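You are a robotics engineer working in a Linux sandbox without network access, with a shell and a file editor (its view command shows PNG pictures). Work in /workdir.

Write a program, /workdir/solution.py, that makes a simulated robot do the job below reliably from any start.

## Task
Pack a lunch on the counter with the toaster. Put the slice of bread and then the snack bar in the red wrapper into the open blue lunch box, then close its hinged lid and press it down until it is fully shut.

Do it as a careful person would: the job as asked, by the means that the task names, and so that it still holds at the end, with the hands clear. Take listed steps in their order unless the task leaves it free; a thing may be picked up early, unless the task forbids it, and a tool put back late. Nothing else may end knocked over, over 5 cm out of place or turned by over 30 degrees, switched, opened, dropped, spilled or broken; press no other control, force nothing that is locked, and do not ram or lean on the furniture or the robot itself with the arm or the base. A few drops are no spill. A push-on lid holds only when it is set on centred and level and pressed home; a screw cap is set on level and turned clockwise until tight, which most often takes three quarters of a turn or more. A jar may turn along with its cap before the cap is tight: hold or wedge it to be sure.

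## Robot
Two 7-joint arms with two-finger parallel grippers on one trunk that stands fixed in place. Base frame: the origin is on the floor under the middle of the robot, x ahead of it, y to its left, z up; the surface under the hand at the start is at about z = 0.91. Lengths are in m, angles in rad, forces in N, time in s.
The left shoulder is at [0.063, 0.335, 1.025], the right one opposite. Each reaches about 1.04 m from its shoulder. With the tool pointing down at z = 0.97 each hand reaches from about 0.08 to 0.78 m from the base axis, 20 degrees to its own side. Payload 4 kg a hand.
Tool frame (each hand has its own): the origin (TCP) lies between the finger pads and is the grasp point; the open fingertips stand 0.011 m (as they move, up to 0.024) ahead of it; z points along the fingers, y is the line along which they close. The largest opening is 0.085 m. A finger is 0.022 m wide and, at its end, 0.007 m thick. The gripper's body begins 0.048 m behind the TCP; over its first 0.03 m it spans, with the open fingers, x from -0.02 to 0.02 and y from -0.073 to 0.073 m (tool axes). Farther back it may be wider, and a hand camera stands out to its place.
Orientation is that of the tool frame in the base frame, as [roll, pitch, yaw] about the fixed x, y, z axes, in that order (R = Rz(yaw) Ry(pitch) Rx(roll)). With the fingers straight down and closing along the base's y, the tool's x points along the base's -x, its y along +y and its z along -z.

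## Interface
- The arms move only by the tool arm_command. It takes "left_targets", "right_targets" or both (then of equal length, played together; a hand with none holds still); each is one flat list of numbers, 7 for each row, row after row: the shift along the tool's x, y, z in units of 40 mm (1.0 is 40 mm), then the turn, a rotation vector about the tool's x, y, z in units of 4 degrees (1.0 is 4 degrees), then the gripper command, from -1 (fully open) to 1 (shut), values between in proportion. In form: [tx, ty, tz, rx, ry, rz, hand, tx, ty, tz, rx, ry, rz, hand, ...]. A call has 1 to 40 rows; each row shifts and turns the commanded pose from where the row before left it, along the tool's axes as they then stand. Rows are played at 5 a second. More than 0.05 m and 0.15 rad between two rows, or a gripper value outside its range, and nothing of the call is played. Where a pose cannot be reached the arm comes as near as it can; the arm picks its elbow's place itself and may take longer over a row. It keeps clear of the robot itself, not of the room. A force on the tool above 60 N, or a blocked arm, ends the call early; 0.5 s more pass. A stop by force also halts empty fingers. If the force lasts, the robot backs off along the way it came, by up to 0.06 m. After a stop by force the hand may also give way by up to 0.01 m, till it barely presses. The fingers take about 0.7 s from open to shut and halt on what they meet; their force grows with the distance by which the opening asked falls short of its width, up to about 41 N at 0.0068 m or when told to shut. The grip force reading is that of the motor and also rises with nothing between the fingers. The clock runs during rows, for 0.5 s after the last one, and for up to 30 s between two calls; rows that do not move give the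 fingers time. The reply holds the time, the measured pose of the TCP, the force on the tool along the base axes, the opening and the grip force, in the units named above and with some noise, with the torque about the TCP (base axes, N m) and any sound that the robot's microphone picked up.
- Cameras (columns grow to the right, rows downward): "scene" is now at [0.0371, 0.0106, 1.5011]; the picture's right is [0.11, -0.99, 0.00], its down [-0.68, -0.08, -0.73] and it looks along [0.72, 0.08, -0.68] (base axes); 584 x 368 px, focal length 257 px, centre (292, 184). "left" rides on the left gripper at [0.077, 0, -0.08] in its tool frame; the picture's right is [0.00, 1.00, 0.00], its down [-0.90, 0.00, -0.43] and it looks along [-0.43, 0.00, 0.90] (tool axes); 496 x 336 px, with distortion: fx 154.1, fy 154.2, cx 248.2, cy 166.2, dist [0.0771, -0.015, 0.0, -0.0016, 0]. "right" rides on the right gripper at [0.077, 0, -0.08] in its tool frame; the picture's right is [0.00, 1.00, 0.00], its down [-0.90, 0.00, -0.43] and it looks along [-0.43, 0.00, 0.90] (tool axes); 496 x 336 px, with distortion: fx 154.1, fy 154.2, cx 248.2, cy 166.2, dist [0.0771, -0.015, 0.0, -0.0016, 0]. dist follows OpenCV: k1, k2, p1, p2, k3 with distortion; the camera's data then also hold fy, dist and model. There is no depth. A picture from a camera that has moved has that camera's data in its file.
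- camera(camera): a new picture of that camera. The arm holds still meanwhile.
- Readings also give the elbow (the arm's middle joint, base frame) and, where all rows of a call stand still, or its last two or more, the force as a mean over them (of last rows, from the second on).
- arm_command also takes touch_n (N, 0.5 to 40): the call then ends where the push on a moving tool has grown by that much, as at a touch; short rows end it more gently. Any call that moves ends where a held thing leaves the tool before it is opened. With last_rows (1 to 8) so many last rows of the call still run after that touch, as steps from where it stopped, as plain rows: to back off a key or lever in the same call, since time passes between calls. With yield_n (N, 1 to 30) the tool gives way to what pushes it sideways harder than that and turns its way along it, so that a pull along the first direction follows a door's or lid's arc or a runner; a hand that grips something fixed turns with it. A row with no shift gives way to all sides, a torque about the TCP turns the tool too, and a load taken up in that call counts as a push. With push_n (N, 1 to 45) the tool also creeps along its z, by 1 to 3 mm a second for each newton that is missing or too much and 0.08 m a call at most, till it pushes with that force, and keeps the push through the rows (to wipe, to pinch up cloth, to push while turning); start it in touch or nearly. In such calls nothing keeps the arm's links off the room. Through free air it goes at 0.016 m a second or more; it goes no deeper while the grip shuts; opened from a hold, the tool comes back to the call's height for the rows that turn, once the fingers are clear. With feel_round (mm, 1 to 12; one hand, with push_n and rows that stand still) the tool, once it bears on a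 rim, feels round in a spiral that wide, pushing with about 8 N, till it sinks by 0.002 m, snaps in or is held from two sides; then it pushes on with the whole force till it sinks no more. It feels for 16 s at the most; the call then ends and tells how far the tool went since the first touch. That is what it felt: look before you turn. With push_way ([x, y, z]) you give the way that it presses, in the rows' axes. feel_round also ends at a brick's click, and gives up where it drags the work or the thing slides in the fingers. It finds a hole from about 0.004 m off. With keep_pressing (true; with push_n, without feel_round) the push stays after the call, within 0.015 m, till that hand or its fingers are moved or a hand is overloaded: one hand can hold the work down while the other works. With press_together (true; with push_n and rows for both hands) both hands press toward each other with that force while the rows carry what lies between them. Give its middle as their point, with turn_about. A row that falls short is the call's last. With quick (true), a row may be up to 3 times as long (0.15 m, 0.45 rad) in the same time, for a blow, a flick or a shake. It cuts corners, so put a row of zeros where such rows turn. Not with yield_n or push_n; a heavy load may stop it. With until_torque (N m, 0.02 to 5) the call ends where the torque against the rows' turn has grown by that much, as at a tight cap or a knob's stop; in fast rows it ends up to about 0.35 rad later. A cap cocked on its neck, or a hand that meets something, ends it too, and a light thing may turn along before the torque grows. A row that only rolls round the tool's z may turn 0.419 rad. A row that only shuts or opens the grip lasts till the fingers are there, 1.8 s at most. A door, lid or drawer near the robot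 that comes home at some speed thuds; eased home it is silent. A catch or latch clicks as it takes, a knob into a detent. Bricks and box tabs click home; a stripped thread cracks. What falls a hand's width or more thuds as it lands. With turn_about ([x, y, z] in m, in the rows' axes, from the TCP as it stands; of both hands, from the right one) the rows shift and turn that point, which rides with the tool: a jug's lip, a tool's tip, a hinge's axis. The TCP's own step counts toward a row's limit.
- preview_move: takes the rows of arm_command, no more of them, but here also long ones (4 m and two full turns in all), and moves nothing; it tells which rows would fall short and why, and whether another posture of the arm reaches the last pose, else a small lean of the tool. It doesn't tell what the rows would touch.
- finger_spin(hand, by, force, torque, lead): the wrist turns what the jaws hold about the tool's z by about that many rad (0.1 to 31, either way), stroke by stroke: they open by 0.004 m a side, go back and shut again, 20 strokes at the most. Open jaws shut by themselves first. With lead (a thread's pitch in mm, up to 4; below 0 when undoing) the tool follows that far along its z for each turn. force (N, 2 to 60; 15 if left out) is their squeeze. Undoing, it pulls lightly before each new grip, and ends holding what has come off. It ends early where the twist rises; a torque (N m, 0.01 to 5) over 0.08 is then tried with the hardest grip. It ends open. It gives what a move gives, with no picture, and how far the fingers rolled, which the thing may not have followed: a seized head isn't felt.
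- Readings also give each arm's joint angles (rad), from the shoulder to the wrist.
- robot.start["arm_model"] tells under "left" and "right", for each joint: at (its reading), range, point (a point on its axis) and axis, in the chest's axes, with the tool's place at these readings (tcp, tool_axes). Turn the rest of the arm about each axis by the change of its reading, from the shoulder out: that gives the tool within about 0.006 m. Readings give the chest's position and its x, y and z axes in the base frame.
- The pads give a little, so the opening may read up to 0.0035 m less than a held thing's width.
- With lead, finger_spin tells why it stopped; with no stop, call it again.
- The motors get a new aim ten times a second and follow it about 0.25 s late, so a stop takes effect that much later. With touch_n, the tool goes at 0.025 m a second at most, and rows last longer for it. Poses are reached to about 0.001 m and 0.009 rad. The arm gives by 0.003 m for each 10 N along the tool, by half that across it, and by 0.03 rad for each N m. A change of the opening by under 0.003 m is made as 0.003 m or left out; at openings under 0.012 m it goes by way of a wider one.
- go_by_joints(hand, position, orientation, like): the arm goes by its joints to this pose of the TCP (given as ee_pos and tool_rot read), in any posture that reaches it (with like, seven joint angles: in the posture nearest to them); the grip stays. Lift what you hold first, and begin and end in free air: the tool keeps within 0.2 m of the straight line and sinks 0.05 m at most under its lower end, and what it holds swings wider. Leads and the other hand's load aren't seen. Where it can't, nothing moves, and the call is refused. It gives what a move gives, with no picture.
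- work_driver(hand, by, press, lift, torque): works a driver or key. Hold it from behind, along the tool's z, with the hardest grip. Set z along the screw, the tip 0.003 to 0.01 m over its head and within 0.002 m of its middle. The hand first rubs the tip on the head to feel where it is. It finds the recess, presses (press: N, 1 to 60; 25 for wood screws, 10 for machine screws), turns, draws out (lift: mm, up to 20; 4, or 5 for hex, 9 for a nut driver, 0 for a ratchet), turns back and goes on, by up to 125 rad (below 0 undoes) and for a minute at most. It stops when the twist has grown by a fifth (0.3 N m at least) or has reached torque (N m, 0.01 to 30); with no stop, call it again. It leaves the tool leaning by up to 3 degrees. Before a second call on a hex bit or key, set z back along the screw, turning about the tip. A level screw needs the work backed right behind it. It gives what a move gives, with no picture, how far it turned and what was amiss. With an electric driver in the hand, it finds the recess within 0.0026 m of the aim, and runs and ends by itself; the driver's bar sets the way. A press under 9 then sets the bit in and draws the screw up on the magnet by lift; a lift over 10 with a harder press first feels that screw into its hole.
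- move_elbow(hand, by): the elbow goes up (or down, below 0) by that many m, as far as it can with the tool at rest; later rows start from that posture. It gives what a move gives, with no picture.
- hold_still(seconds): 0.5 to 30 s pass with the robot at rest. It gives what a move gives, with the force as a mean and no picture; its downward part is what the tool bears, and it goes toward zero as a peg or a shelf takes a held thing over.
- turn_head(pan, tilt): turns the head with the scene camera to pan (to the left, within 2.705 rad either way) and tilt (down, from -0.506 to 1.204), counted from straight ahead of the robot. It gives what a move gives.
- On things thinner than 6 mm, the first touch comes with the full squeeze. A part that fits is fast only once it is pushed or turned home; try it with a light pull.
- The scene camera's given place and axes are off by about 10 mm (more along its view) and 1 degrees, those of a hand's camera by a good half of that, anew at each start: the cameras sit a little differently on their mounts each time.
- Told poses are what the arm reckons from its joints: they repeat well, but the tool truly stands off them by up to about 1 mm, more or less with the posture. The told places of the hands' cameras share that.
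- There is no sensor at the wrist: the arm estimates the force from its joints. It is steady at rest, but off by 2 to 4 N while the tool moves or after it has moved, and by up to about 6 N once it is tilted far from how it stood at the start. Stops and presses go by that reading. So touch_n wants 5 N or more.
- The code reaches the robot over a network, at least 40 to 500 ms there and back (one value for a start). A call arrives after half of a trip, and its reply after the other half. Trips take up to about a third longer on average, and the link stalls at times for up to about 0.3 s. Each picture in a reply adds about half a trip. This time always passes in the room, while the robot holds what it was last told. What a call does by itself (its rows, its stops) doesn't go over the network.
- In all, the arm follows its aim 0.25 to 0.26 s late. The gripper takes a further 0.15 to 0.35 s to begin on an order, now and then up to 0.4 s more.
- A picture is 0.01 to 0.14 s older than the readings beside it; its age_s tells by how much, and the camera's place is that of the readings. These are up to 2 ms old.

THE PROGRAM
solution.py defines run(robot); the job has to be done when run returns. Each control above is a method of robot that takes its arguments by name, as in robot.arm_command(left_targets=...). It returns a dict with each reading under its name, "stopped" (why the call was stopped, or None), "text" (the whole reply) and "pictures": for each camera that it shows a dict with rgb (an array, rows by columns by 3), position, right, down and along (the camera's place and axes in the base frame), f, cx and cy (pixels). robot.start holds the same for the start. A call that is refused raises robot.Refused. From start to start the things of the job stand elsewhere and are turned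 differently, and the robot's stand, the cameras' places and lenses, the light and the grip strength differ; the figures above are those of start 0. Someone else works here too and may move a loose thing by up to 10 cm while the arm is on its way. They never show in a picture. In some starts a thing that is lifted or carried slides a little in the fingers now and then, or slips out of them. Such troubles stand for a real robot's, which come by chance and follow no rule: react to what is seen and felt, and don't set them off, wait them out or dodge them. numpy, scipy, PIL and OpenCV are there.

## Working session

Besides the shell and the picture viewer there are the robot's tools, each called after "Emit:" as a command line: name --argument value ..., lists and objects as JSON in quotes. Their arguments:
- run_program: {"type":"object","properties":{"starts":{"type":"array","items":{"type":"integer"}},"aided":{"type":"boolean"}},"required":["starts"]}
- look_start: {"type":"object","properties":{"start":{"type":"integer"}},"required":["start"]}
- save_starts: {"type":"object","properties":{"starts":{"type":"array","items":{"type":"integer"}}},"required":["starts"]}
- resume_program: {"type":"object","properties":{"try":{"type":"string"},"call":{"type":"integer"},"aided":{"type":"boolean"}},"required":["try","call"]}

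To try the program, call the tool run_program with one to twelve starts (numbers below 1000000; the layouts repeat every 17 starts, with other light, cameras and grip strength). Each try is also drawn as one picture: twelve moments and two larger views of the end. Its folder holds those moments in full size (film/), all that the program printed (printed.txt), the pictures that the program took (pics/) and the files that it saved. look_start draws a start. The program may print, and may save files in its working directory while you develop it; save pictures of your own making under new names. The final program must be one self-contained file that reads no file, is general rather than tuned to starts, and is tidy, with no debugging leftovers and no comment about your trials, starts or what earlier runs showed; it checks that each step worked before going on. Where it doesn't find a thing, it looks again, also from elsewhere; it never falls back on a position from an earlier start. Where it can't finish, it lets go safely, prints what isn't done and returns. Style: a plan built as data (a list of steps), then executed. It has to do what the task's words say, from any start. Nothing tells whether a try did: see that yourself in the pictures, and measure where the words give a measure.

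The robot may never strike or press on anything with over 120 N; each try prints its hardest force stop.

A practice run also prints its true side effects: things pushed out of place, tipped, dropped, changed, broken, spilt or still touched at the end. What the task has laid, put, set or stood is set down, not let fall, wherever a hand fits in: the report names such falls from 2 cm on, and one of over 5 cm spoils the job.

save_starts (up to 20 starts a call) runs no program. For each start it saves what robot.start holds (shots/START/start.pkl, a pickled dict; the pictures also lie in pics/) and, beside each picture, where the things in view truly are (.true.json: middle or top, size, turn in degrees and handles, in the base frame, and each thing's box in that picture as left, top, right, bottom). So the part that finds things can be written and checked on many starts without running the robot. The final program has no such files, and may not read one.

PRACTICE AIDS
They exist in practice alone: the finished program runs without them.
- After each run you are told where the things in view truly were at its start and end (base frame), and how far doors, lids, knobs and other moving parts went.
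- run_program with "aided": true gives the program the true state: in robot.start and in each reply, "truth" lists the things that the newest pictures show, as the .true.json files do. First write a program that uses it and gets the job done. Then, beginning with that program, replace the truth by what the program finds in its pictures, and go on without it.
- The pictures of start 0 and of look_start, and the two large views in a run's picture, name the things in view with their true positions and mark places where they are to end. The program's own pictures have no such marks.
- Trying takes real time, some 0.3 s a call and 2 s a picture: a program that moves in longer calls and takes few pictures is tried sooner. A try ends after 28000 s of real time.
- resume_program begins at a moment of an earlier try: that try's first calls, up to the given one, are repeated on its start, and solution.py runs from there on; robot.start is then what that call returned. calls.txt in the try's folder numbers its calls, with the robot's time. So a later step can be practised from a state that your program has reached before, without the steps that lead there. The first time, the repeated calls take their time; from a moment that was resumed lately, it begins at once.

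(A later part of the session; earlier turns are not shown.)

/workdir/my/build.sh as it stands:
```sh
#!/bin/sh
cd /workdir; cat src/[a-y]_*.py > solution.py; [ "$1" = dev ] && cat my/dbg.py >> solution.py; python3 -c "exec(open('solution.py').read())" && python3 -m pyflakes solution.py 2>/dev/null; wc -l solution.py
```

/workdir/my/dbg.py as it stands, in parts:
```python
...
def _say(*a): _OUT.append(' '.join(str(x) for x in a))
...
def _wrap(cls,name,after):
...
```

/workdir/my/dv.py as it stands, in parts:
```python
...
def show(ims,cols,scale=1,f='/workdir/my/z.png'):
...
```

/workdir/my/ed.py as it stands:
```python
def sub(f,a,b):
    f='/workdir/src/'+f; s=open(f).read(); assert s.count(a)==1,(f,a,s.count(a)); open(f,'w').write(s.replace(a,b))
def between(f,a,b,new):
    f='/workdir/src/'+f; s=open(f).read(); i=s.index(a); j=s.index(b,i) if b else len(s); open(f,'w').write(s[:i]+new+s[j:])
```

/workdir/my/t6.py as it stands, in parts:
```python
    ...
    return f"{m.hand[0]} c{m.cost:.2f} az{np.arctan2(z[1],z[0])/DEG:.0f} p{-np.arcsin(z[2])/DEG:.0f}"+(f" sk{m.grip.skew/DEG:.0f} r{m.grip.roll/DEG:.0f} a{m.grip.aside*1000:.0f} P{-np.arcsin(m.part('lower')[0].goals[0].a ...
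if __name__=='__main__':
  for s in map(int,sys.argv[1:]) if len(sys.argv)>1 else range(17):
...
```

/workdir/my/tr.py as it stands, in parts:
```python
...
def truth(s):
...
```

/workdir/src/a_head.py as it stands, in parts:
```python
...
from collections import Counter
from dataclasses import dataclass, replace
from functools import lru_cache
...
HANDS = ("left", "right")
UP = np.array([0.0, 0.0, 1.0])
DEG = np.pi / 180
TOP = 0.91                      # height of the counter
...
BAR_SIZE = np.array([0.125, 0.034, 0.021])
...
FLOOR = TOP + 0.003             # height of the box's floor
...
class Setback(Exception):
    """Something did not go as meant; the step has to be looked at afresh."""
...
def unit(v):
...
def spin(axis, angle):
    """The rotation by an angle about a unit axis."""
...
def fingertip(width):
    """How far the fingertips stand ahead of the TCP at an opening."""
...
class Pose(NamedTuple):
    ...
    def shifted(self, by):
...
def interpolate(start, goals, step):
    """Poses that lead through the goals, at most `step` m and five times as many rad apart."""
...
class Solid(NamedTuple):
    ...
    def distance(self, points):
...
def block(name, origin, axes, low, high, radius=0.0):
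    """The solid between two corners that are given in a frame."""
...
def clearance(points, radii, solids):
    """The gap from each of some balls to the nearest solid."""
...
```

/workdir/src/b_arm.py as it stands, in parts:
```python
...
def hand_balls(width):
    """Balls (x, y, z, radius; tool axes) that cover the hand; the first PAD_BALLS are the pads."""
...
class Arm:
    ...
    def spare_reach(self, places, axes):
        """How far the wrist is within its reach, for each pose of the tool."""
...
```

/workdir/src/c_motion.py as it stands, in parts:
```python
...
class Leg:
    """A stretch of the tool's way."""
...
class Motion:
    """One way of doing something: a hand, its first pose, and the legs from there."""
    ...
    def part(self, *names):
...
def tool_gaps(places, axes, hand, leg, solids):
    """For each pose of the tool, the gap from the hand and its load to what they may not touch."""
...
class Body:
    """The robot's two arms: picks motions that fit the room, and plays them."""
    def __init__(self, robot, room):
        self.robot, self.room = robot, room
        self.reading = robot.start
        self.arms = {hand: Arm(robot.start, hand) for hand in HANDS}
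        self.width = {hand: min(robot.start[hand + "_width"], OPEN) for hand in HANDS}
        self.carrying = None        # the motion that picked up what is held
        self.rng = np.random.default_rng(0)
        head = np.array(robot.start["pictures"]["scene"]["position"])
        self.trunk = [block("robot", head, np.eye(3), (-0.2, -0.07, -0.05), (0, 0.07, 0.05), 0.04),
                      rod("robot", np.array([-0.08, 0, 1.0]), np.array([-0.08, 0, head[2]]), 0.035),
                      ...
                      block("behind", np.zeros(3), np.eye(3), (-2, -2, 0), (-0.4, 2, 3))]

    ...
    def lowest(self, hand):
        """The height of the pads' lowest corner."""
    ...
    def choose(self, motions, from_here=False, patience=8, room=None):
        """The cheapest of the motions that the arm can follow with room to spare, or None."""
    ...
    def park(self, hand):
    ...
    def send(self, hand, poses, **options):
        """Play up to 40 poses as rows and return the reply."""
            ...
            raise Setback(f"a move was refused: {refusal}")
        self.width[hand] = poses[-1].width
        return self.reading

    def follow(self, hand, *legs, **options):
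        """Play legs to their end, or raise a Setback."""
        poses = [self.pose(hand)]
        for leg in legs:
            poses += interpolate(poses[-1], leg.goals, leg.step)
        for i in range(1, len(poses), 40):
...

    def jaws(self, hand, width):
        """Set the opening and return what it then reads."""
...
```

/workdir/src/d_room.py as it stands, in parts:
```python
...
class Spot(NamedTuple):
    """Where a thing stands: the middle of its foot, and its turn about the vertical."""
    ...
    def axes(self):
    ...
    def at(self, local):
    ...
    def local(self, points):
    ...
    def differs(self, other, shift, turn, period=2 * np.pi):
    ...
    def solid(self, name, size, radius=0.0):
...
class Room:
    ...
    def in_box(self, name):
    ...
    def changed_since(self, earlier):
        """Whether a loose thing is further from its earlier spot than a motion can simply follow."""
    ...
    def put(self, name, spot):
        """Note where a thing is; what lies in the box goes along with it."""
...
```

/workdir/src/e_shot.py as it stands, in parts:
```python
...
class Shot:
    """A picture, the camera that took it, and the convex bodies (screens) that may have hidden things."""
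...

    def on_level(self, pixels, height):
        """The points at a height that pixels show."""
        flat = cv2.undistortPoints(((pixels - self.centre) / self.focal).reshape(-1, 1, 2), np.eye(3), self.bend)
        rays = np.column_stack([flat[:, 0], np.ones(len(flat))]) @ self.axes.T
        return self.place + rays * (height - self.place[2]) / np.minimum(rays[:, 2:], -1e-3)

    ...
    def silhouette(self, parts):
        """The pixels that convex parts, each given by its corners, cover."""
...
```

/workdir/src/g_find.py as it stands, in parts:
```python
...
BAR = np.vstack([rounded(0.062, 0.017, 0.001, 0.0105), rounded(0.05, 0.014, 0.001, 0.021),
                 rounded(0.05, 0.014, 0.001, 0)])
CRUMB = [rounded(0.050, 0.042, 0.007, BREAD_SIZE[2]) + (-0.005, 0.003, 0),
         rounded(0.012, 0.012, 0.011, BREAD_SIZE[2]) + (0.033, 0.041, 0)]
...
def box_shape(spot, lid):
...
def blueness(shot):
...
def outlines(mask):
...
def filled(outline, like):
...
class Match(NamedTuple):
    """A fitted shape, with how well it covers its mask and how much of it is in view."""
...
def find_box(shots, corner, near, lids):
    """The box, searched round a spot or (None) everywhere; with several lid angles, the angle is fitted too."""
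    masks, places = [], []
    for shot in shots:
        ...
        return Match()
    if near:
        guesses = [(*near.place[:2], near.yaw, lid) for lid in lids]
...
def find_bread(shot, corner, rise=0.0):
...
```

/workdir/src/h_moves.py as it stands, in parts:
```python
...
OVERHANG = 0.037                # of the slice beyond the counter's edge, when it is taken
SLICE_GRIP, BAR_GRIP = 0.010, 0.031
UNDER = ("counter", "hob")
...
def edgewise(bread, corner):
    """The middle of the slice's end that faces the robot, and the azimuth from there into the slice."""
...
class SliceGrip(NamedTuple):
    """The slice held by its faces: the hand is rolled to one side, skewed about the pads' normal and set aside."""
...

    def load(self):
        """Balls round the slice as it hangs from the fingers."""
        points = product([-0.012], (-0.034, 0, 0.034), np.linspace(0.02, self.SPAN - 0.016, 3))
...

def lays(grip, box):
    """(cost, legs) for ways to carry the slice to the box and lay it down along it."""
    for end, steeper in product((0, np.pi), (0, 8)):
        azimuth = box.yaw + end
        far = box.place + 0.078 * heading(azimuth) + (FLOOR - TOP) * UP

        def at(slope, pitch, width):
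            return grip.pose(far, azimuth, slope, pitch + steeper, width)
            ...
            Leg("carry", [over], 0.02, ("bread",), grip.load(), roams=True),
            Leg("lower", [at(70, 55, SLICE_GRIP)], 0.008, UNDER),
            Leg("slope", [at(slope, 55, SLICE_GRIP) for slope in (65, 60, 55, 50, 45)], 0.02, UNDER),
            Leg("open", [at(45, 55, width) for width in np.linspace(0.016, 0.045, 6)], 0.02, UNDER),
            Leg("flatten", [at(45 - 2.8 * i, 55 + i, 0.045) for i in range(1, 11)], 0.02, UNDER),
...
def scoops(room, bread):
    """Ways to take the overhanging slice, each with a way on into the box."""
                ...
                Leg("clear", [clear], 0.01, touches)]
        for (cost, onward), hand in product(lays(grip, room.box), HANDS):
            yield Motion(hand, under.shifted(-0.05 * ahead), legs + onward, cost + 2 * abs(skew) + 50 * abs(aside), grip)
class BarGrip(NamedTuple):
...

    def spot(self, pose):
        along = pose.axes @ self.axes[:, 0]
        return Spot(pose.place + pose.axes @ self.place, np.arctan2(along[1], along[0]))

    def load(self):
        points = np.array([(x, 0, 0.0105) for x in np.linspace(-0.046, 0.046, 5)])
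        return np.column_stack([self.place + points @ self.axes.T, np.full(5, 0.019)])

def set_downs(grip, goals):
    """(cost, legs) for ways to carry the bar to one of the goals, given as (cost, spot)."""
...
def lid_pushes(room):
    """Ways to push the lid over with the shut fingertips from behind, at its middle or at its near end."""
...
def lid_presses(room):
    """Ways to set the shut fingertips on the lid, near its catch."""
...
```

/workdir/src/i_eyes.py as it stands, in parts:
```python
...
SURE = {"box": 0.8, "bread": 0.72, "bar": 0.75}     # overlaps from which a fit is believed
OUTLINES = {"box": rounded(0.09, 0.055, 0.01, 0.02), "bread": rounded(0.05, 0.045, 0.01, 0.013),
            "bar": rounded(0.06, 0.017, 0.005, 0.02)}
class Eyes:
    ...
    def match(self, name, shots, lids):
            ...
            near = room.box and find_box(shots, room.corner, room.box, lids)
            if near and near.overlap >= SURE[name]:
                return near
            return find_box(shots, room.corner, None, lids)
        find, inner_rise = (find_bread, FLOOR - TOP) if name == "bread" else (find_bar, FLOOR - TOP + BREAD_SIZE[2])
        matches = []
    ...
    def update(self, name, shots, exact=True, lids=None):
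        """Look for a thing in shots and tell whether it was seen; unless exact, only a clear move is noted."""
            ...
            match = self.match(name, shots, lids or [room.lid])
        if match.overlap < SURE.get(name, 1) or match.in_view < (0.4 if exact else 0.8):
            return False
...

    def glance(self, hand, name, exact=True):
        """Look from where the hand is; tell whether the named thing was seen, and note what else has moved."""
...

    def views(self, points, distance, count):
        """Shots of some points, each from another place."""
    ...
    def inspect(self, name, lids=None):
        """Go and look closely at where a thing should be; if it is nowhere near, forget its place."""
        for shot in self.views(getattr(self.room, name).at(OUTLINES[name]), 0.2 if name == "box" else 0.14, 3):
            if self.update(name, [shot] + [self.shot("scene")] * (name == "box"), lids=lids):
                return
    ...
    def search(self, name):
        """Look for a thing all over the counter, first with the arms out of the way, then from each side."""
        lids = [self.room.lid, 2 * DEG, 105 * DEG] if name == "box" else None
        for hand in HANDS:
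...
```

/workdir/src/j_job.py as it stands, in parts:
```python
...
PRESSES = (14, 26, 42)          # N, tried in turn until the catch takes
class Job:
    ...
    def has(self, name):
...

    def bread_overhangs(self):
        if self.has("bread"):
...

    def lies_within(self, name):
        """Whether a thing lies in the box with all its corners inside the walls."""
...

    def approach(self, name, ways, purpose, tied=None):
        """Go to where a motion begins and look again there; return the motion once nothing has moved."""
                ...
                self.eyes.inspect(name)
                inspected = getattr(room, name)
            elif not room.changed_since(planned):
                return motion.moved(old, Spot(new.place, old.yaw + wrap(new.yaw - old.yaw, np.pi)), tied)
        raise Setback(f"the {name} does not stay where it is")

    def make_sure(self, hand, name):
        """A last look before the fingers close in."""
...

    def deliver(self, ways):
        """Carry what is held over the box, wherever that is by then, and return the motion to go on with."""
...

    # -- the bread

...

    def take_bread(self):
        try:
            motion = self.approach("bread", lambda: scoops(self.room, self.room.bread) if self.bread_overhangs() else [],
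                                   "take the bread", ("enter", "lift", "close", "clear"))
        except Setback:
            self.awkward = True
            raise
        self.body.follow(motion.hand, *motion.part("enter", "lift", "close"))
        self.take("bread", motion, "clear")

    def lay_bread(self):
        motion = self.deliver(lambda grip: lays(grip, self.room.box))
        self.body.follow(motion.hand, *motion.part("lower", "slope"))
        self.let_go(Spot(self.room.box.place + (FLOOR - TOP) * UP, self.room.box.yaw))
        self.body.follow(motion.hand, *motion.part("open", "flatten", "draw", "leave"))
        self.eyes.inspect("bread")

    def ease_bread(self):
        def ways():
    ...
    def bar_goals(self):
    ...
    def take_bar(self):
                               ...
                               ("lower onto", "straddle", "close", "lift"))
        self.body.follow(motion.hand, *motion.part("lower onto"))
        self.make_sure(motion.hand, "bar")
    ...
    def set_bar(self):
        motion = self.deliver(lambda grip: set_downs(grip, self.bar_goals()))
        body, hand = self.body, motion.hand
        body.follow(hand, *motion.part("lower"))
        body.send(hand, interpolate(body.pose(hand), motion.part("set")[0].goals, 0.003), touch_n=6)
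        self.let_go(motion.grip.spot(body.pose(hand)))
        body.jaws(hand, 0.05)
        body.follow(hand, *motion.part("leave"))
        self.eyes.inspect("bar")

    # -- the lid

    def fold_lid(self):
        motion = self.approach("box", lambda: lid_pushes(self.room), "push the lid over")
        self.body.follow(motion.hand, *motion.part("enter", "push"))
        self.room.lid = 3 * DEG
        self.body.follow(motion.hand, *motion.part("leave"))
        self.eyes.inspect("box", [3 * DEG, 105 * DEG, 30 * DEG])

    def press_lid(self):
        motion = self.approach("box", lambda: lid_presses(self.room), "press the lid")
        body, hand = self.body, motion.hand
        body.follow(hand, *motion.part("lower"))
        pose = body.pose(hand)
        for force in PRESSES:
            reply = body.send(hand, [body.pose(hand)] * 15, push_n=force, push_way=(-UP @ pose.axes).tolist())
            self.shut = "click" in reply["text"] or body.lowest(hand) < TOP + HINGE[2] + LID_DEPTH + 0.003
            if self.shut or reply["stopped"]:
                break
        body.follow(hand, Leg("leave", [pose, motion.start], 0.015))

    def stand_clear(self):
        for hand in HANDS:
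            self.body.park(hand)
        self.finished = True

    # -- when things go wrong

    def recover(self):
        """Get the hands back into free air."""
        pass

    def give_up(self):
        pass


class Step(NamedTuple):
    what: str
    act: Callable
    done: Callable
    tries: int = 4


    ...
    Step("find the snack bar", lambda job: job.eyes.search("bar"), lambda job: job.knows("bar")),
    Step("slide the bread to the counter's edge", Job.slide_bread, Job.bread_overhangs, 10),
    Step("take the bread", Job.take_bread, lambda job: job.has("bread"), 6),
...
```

View /workdir/runs/019_start0/film.png

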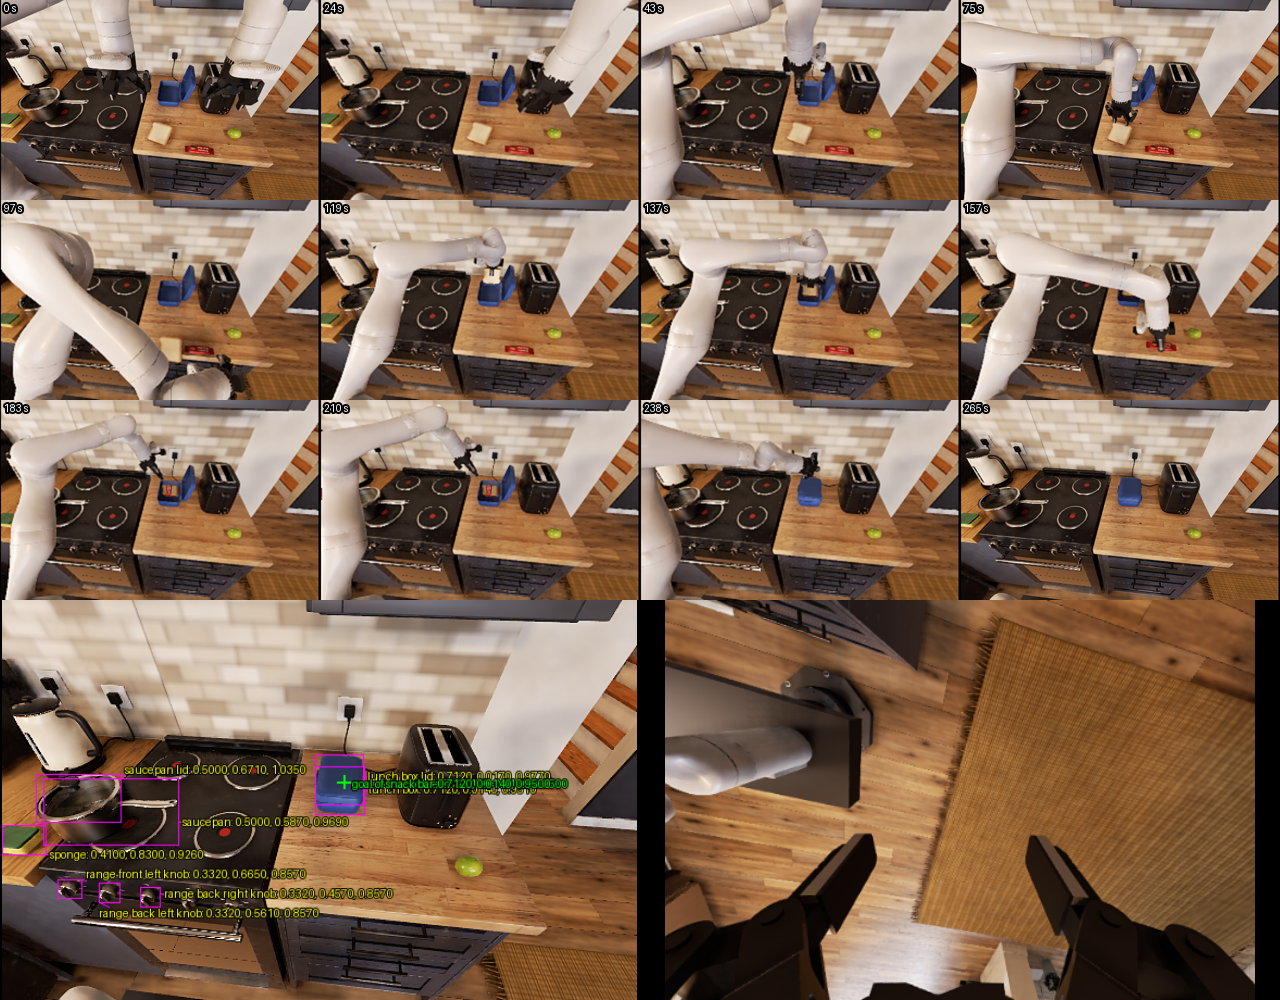

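```bash
cd /workdir/my; cat > vs.py <<'EOF'
from dv import *
def load(run):
    f=sorted(glob.glob(f'/workdir/runs/{run}*/shots.pkl'))[-1]; L=pickle.load(open(f,'rb')); S={}
    for e in L:
        s=Shot.__new__(Shot); s.__dict__.update(e['shot']); s.truth=e['truth']; s.poses={h:Pose(*p) for h,p in e['poses'].items()}
        s.room=Room(**{k:(Spot(*v) if isinstance(v,tuple) else v) for k,v in e['room'].items()}); S[s.n if s.n else s.camera]=s
    return S
def draw(s,shapes=True):
    im=s.rgb.copy(); r=s.room
    if hasattr(s,'clear'): cv2.drawContours(im,cv2.findContours(1-s.clear,cv2.RETR_LIST,cv2.CHAIN_APPROX_SIMPLE)[0],-1,(255,255,0),1)
    parts=[]
    if shapes and hasattr(s,'clear'):
        if r.box: parts+=box_shape(r.box,r.lid)
        if r.bread and r.held!='bread': parts+=[r.bread.at(c) for c in CRUMB]
        if r.bar and r.held!='bar': parts+=[r.bar.at(BAR)]
        for p in parts: cv2.drawContours(im,outlines(s.silhouette([p])),-1,(0,255,0),1)
    cv2.putText(im,str(s.n),(4,16),0,0.6,(255,0,255),2)
    return im
if __name__=='__main__':
    S=load(sys.argv[1]); show([draw(S[int(n)]) for n in sys.argv[2:]],3)
EOF
python3 vs.py 019 32 35 46 50 53 60 88 96 97
```

```text
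(no output)
```

View /workdir/my/z.png

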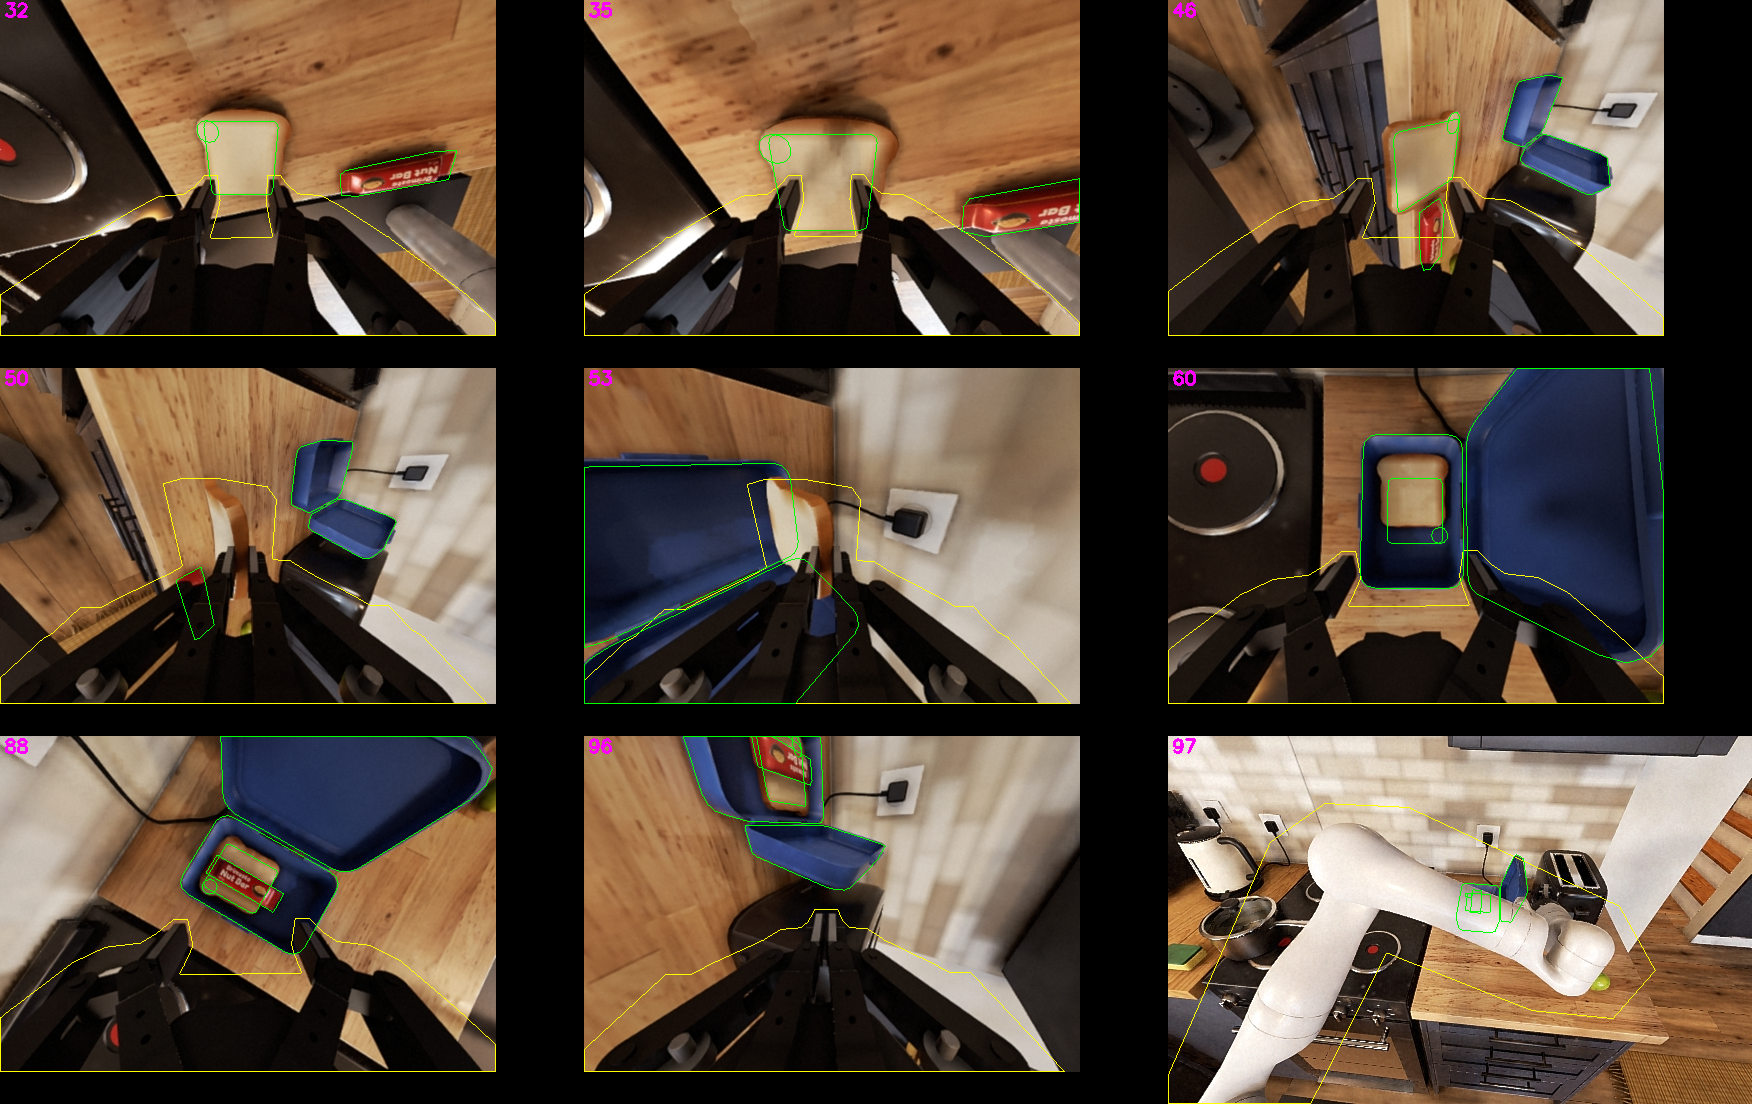

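```bash
cd /workdir/my; python3 - <<'EOF'
from vs import *
S=load('019')
for n in (50,53,60):
    s=S[n]; t=s.truth['slice of bread']; p=s.poses['left']
    print(n,'tip',p.place+fingertip(p.width)*p.axes[:,2],t['centre'],t['corners'],t['top_z'])
g=SliceGrip(-90*DEG,0,0); p=S[53].poses['left']; L=g.load(); print(p.place+L[:,:3]@p.axes.T)
EOF
```

```text
50 tip [ 0.3703 -0.0108  1.0085] [0.383, -0.012, 0.963] [[0.402, -0.066, 0.93], [0.402, 0.043, 0.931], [0.359, 0.033, 1.004], [0.357, -0.057, 1.002]] 1.018
53 tip [0.7767 0.0103 1.0673] [0.78, 0.011, 1.017] [[0.788, -0.042, 0.977], [0.789, 0.067, 0.981], [0.766, 0.055, 1.063], [0.766, -0.036, 1.06]] 1.076
60 tip [0.6501 0.0128 1.0373] [0.751, 0.013, 0.921] [[0.796, -0.038, 0.924], [0.799, 0.06, 0.921], [0.697, 0.056, 0.925], [0.7, -0.033, 0.924]] 0.927
[[ 0.7777 -0.0236  0.9985]
 [ 0.7746 -0.0236  1.0349]
 [ 0.7715 -0.0237  1.0712]
 [ 0.7782  0.0104  0.9986]
 [ 0.7751  0.0103  1.0349]
 [ 0.772   0.0103  1.0713]
 [ 0.7787  0.0444  0.9986]
 [ 0.7757  0.0443  1.035 ]
 [ 0.7726  0.0443  1.0714]]
```

```bash
cd /workdir/my; python3 - <<'EOF'
from ed import *
sub('e_shot.py','''    def on_level(self, pixels, height):
        """The points at a height that pixels show."""
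        flat = cv2.undistortPoints(((pixels - self.centre) / self.focal).reshape(-1, 1, 2), np.eye(3), self.bend)
        rays = np.column_stack([flat[:, 0], np.ones(len(flat))]) @ self.axes.T
''','''    def rays(self, pixels):
        flat = cv2.undistortPoints(((pixels - self.centre) / self.focal).reshape(-1, 1, 2), np.eye(3), self.bend)
        return np.column_stack([flat[:, 0], np.ones(len(flat))]) @ self.axes.T

    def on_level(self, pixels, height):
        """The points at a height that pixels show."""
        rays = self.rays(pixels)
''')
between('g_find.py','    masks, places = [], []','    if near:','''    zone, masks, places = block("zone", corner.place, corner.axes, (0, -0.6, 0), (0.58, 0.25, 0.15)), [], []
    for shot in shots:
        blue = blueness(shot)
        masks.append(np.zeros_like(blue))
        for outline in outlines((blue > 0.5) * shot.clear):
            rays = unit(shot.rays(np.float64(outline[:, 0])))
            inside = zone.distance(shot.place + np.arange(0.05, 1.2, 0.02)[:, None, None] * rays) < 0
            if cv2.contourArea(outline) > 150 and inside.any(0).mean() > 0.4:
                masks[-1] += filled(outline, blue)
                places.append(np.median(shot.on_level(np.float64(outline[:, 0]), TOP + 0.05), 0))
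    if not places:
        return Match()
''')
sub('c_motion.py','''        self.width[hand] = poses[-1].width
        return self.reading
''','''        self.width[hand] = poses[-1].width
        self.clicks += "heard: click" in self.reading["text"]
        if self.room.held and "left the tool" in (self.reading["stopped"] or ""):
            name, self.room.held = self.room.held, None
            setattr(self.room, name, None)
            raise Setback(f"the {name} slipped out of the fingers")
        return self.reading
''')
sub('c_motion.py','''        self.rng = np.random.default_rng(0)
''','''        self.clicks = 0
        self.rng = np.random.default_rng(0)
''')
sub('c_motion.py','''    def jaws(self, hand, width):''','''    def back_off(self, hand):
        """Move a hand that stands close to things out into free air, the way that gains most room."""
        pose, arm, solids = self.pose(hand), self.arms[hand], self.room.solids()
        leg = Leg("back off", [], load=self.carrying.grip.load() if self.room.held else None, roams=True)

        def gaps(shift):
            places, axes = pose.place + np.linspace(0, 1, 8)[:, None] * shift, np.array([pose.axes] * 8)
            wrist = clearance(places - arm.wrist_back * pose.axes[:, 2], arm.LINK_RADIUS, solids)
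            return np.min([tool_gaps(places, axes, hand_balls(pose.width), leg, solids), wrist,
                           arm.spare_reach(places, axes) + 0.02, np.full(8, 0.03)], 0)

        if gaps(UP)[0] < 0.03:
            ways = [0.07 * unit(up * UP - back * pose.axes[:, 2] - toward * unit(pose.place * (1, 1, 0)))
                    for up, back, toward in product((0, 1, 2), (0, 1), (0, 1)) if up or back]
            goal = pose.shifted(max(ways, key=lambda shift: gaps(shift).sum()))
            for _ in range(3):
                if not self.send(hand, interpolate(self.pose(hand), [goal], 0.01))["stopped"]:
                    break

    def jaws(self, hand, width):''')
between('j_job.py','    def deliver(','    # -- the bread','''    def onward(self, ways):
        """The best of some ways to go on with what is held, from where the hand is."""
        hand, grip = self.body.carrying.hand, self.body.carrying.grip
        return self.body.choose((Motion(hand, self.body.pose(hand), legs, cost, grip) for cost, legs in ways(grip)),
                                from_here=True)

    def deliver(self, ways):
        """Carry what is held over the box, wherever that is by then, and set it down there."""
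        body, room, arrived = self.body, self.room, False
        for _ in range(8):
            planned, hand = replace(room), body.carrying.hand
            self.eyes.glance(hand, "box", exact=False)
            if room.changed_since(planned) or not body.carrying.legs:
                motion, arrived = self.onward(ways), False
                if motion is None:
                    self.put_back()
                    raise Setback("the box cannot be reached with this grip")
                body.carrying = motion
            if arrived:
                return self.set_down(body.carrying)
            body.follow(hand, *body.carrying.part("carry"))
            arrived = True
        raise Setback("the box does not stay where it is")

    def set_down(self, motion):
        body, room, hand = self.body, self.room, motion.hand
        body.follow(hand, *motion.part("lower"))
        for leg in motion.part("set"):
            body.send(hand, interpolate(body.pose(hand), leg.goals, leg.step), touch_n=6)
        name, room.held = room.held, None
        room.put(name, motion.grip.spot(body.pose(hand)))
        body.follow(hand, *motion.part("open", "flatten", "draw", "leave"))

    def put_back(self):
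        """Set what is held down on a free part of the counter."""
        room = self.room
        others = [solid for solid in room.solids() if solid.name not in UNDER]
        places = [room.corner.at((x, y, 0)) for x, y in product((0.1, 0.17), np.arange(-0.08, -0.5, -0.06))]
        spots = [Spot(place, yaw * DEG) for place in places for yaw in (0, 45, 90, 135)
                 if clearance(place[None] + 0.01 * UP, 0.08, others)[0] > 0]
        if room.held == "bar":
            motion = self.onward(lambda grip: set_downs(grip, [(0, spot) for spot in spots]))
        else:
            motion = self.onward(lambda grip: (way for spot in spots for way in lays(grip, spot, TOP)))
        if motion:
            self.body.follow(motion.hand, *motion.part("carry"))
            self.set_down(motion)

''')
between('j_job.py','    def take_bread(','    def ease_bread','''    def take_bread(self):
        body, room = self.body, self.room
        self.awkward = True
        motion = self.approach("bread", lambda: scoops(room, room.bread), "take the bread",
                               ("enter", "lift", "close", "clear"), self.bread_fits_edge)
        self.awkward = False
        body.follow(motion.hand, *motion.part("enter", "lift", "close"))
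        body.carrying, room.held = motion, "bread"
        body.follow(motion.hand, *motion.part("clear"))
        if not self.eyes.sees_slice_held(motion.hand):
            room.held = room.bread = None
            raise Setback("the bread is not in the fingers")

    def lay_bread(self):
        self.deliver(lambda grip: lays(grip, self.room.box, FLOOR))
        self.eyes.inspect("bread")

''')
between('j_job.py','    def bread_overhangs(','    def lies_within','''    def bread_fits_edge(self):
        near, azimuth = edgewise(self.room.bread, self.room.corner)
        return (abs(-self.room.corner.local(near)[0] - OVERHANG) < 0.008
                and abs(azimuth - self.room.corner.yaw) < 20 * DEG)

    def bread_is_ready(self):
        return self.has("bread") or self.bread_fits_edge() and not self.awkward

''')
sub('j_job.py','Job.bread_overhangs, 10','Job.bread_is_ready, 10')
sub('j_job.py','def approach(self, name, ways, purpose, tied=None):','def approach(self, name, ways, purpose, tied=None, fits=lambda: True):')
sub('j_job.py','''                inspected = getattr(room, name)
            elif not room.changed_since(planned):
''','''                inspected = getattr(room, name)
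            elif not fits():
                raise Setback(f"the {name} does not lie as it should")
            elif not room.changed_since(planned):
''')
between('j_job.py','        self.body.follow(motion.hand, *motion.part("lower onto"))','    # -- the lid','''        body, hand = self.body, motion.hand
        body.follow(hand, *motion.part("lower onto"))
        self.make_sure(hand, "bar")
        body.follow(hand, *motion.part("straddle"), touch_n=10)
        body.follow(hand, *motion.part("close"))
        if not BAR_GRIP + 0.001 < body.reading[hand + "_width"] < BAR_SIZE[1] + 0.004:
            body.jaws(hand, 0.054)
            raise Setback("the fingers did not close on the bar")
        body.carrying, self.room.held = motion, "bar"
        body.follow(hand, *motion.part("lift"))

    def set_bar(self):
        self.deliver(lambda grip: set_downs(grip, self.bar_goals()))
        self.eyes.inspect("bar")

''')
between('j_job.py','    def fold_lid(','class Step','''    def fold_lid(self):
        motion = self.approach("box", lambda: lid_pushes(self.room), "push the lid over")
        self.body.clicks = 0
        self.body.follow(motion.hand, *motion.part("enter", "push"))
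        self.room.lid = LID_ANGLES[0]
        self.body.follow(motion.hand, *motion.part("leave"))
        self.eyes.inspect("box", LID_ANGLES)

    def press_lid(self):
        motion = self.approach("box", lambda: lid_presses(self.room), "press the lid")
        body, hand = self.body, motion.hand
        body.follow(hand, *motion.part("lower"))
        for force in PRESSES:
            pose = body.pose(hand)
            reply = body.send(hand, [pose] * 15, push_n=force, push_way=(-UP @ pose.axes).tolist())
            self.shut = body.clicks > 0
            if self.shut or reply["stopped"]:
                break
        body.back_off(hand)

    def stand_clear(self):
        for hand in HANDS:
            self.body.park(hand)
        self.eyes.update("box", [self.eyes.shot("scene")], lids=LID_ANGLES)
        self.shut = self.finished = self.room.lid < 15 * DEG

    # -- when things go wrong

    def recover(self):
        """Get the hands back into free air; a way planned for what is held no longer counts."""
        if self.room.held:
            self.body.carrying = replace(self.body.carrying, legs=[])
        for hand in HANDS:
            with suppress(Setback):
                self.body.back_off(hand)

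    def give_up(self):
        with suppress(Setback):
            if self.room.held:
                self.put_back()
            if not self.room.held:
                for hand in HANDS:
                    self.body.park(hand)


''')
sub('a_head.py','from dataclasses','from contextlib import suppress\nfrom dataclasses')
sub('i_eyes.py','lids = [self.room.lid, 2 * DEG, 105 * DEG] if name == "box" else None','lids = LID_ANGLES if name == "box" else None')
sub('i_eyes.py','OUTLINES = {','LID_ANGLES = (3 * DEG, 105 * DEG, 35 * DEG)\nOUTLINES = {')
sub('i_eyes.py','''    def views(self''','''    def sees_slice_held(self, hand):
        """Whether the slice lies on the counter no more."""
        return find_bread(self.shot(hand), self.room.corner).overlap < 0.8

    def views(self''')
sub('h_moves.py','''def lays(grip, box):
    """(cost, legs) for ways to carry the slice to the box and lay it down along it."""''','''def lays(grip, box, floor):
    """(cost, legs) for ways to carry the slice to the box and lay it down along its floor."""''')
sub('h_moves.py','(FLOOR - TOP) * UP\n\n        def at(slope, pitch','(floor - TOP) * UP\n\n        def at(slope, pitch')
sub('h_moves.py','''            Leg("lower", [at(70, 55, SLICE_GRIP)], 0.008, UNDER),
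            Leg("slope", [at(slope, 55, SLICE_GRIP) for slope in (65, 60, 55, 50, 45)], 0.02, UNDER),
''','''            Leg("lower", [at(slope, 55, SLICE_GRIP) for slope in range(70, 40, -5)], 0.008, UNDER),
''')
sub('h_moves.py','lays(grip, room.box), HANDS','lays(grip, room.box, FLOOR), HANDS')
sub('h_moves.py','''    def load(self):
        """Balls round the slice as''','''    def spot(self, pose):
        """Where the slice will lie when it is let go from a pose."""
        ahead = pose.axes @ spin((0, 1, 0), -self.skew)[:, 2]
        return Spot(np.append(pose.place[:2] + 0.01 * ahead[:2], FLOOR), np.arctan2(ahead[1], ahead[0]))

    def load(self):
        """Balls round the slice as''')
EOF
cat >> dbg.py <<'EOF'
_wrap(Body,'back_off',lambda b,r,dt,h:None)
_osend=Body.send
def _send(b,h,poses,**o):
    r=_osend(b,h,poses,**o)
    if 'push_n' in o: _say('    lowest',round(b.lowest(h),4),'axes z',np.round(b.pose(h).axes[2],2))
    if len(poses)==6 and poses[-1].width==BAR_GRIP: _say('    width',r[h+'_width'],r[h+'_grasp_force'])
    return r
Body.send=_send
EOF
./build.sh dev; python3 - <<'EOF'
from vs import *
S=load('019')
for ns in ((32,33),(38,39),(46,47),(50,51),(53,54),(66,67),(73,74),(76,77),(96,97),(111,112),(119,120),(124,125)):
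    sh=[S[n] for n in ns]; r=sh[0].room; t=time.time()
    print(ns,err(find_box(sh,r.corner,r.box,[r.lid]),sh[0].truth,'lunch box'),round(time.time()-t,1))
print(find_bread(S[50],S[50].room.corner))
EOF
```

```text
1758 solution.py
(32, 33) (5.4 -2.8 -1.9d o0.88 v0.23) 0.0
(38, 39) - 0.0
(46, 47) (-3.9 2.4 -1.1d o0.94 v1.00) 0.0
(50, 51) (-2.9 2.5 -0.9d o0.93 v1.00) 0.0
(53, 54) (-4.1 -1.4 -1.0d o0.96 v0.87) 0.0
(66, 67) (-4.7 0.3 0.6d o0.91 v0.35) 0.0
(73, 74) - 0.0
(76, 77) (-4.8 1.6 -1.2d o0.95 v0.50) 0.0
(96, 97) (-1.8 0.3 -0.9d o0.72 v0.66) 0.0
(111, 112) (-2.1 0.9 -1.1d o0.72 v0.66) 0.0
(119, 120) (-0.6 3.1 -0.6d o0.93 v1.00) 0.0
(124, 125) (-0.2 -0.4 -0.5d o0.97 v1.00) 0.0
Match(spot=None, overlap=0.0, in_view=0.0, lid=None)
```

```bash
cd /workdir/my; python3 - <<'EOF'
from ed import *
sub('i_eyes.py','''            if near and near.overlap >= SURE[name]:
                return near
            return find_box(shots, room.corner, None, lids)
''','''            if near and near.overlap >= SURE[name]:
                return near
            return max(near or Match(), find_box(shots, room.corner, None, lids), key=lambda match: match.overlap)
''')
between('i_eyes.py','        if match.overlap < SURE.get(name, 1) or','    def glance','''        if match.spot is None or match.in_view < 0.3:
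            return False
        stays = known is not None and not match.spot.differs(known, 0.02 if name == "fruit" else 0.01, 7 * DEG, np.pi)
        if match.overlap < SURE.get(name, 1) or match.in_view < (0.45 if exact else 0.7):
            return stays and not exact and match.overlap > 0.6
        if exact or not stays:
            room.put(name, match.spot)
        if lids:
            room.lid = float(np.clip(match.lid, 0, 110 * DEG))
        return True

''')
sub('i_eyes.py','''            if self.update(name, [shot] + [self''','''            if self.room.in_box(name) and name != "box":
                self.update("box", [shot])
            if self.update(name, [shot] + [self''')
sub('i_eyes.py','''        return find_bread(self.shot(hand), self.room.corner).overlap < 0.8''','''        match = find_bread(self.shot(hand), self.room.corner)
        return match.overlap < 0.8 or match.in_view < 0.5''')
EOF
./build.sh dev
```

```text
1764 solution.py
```

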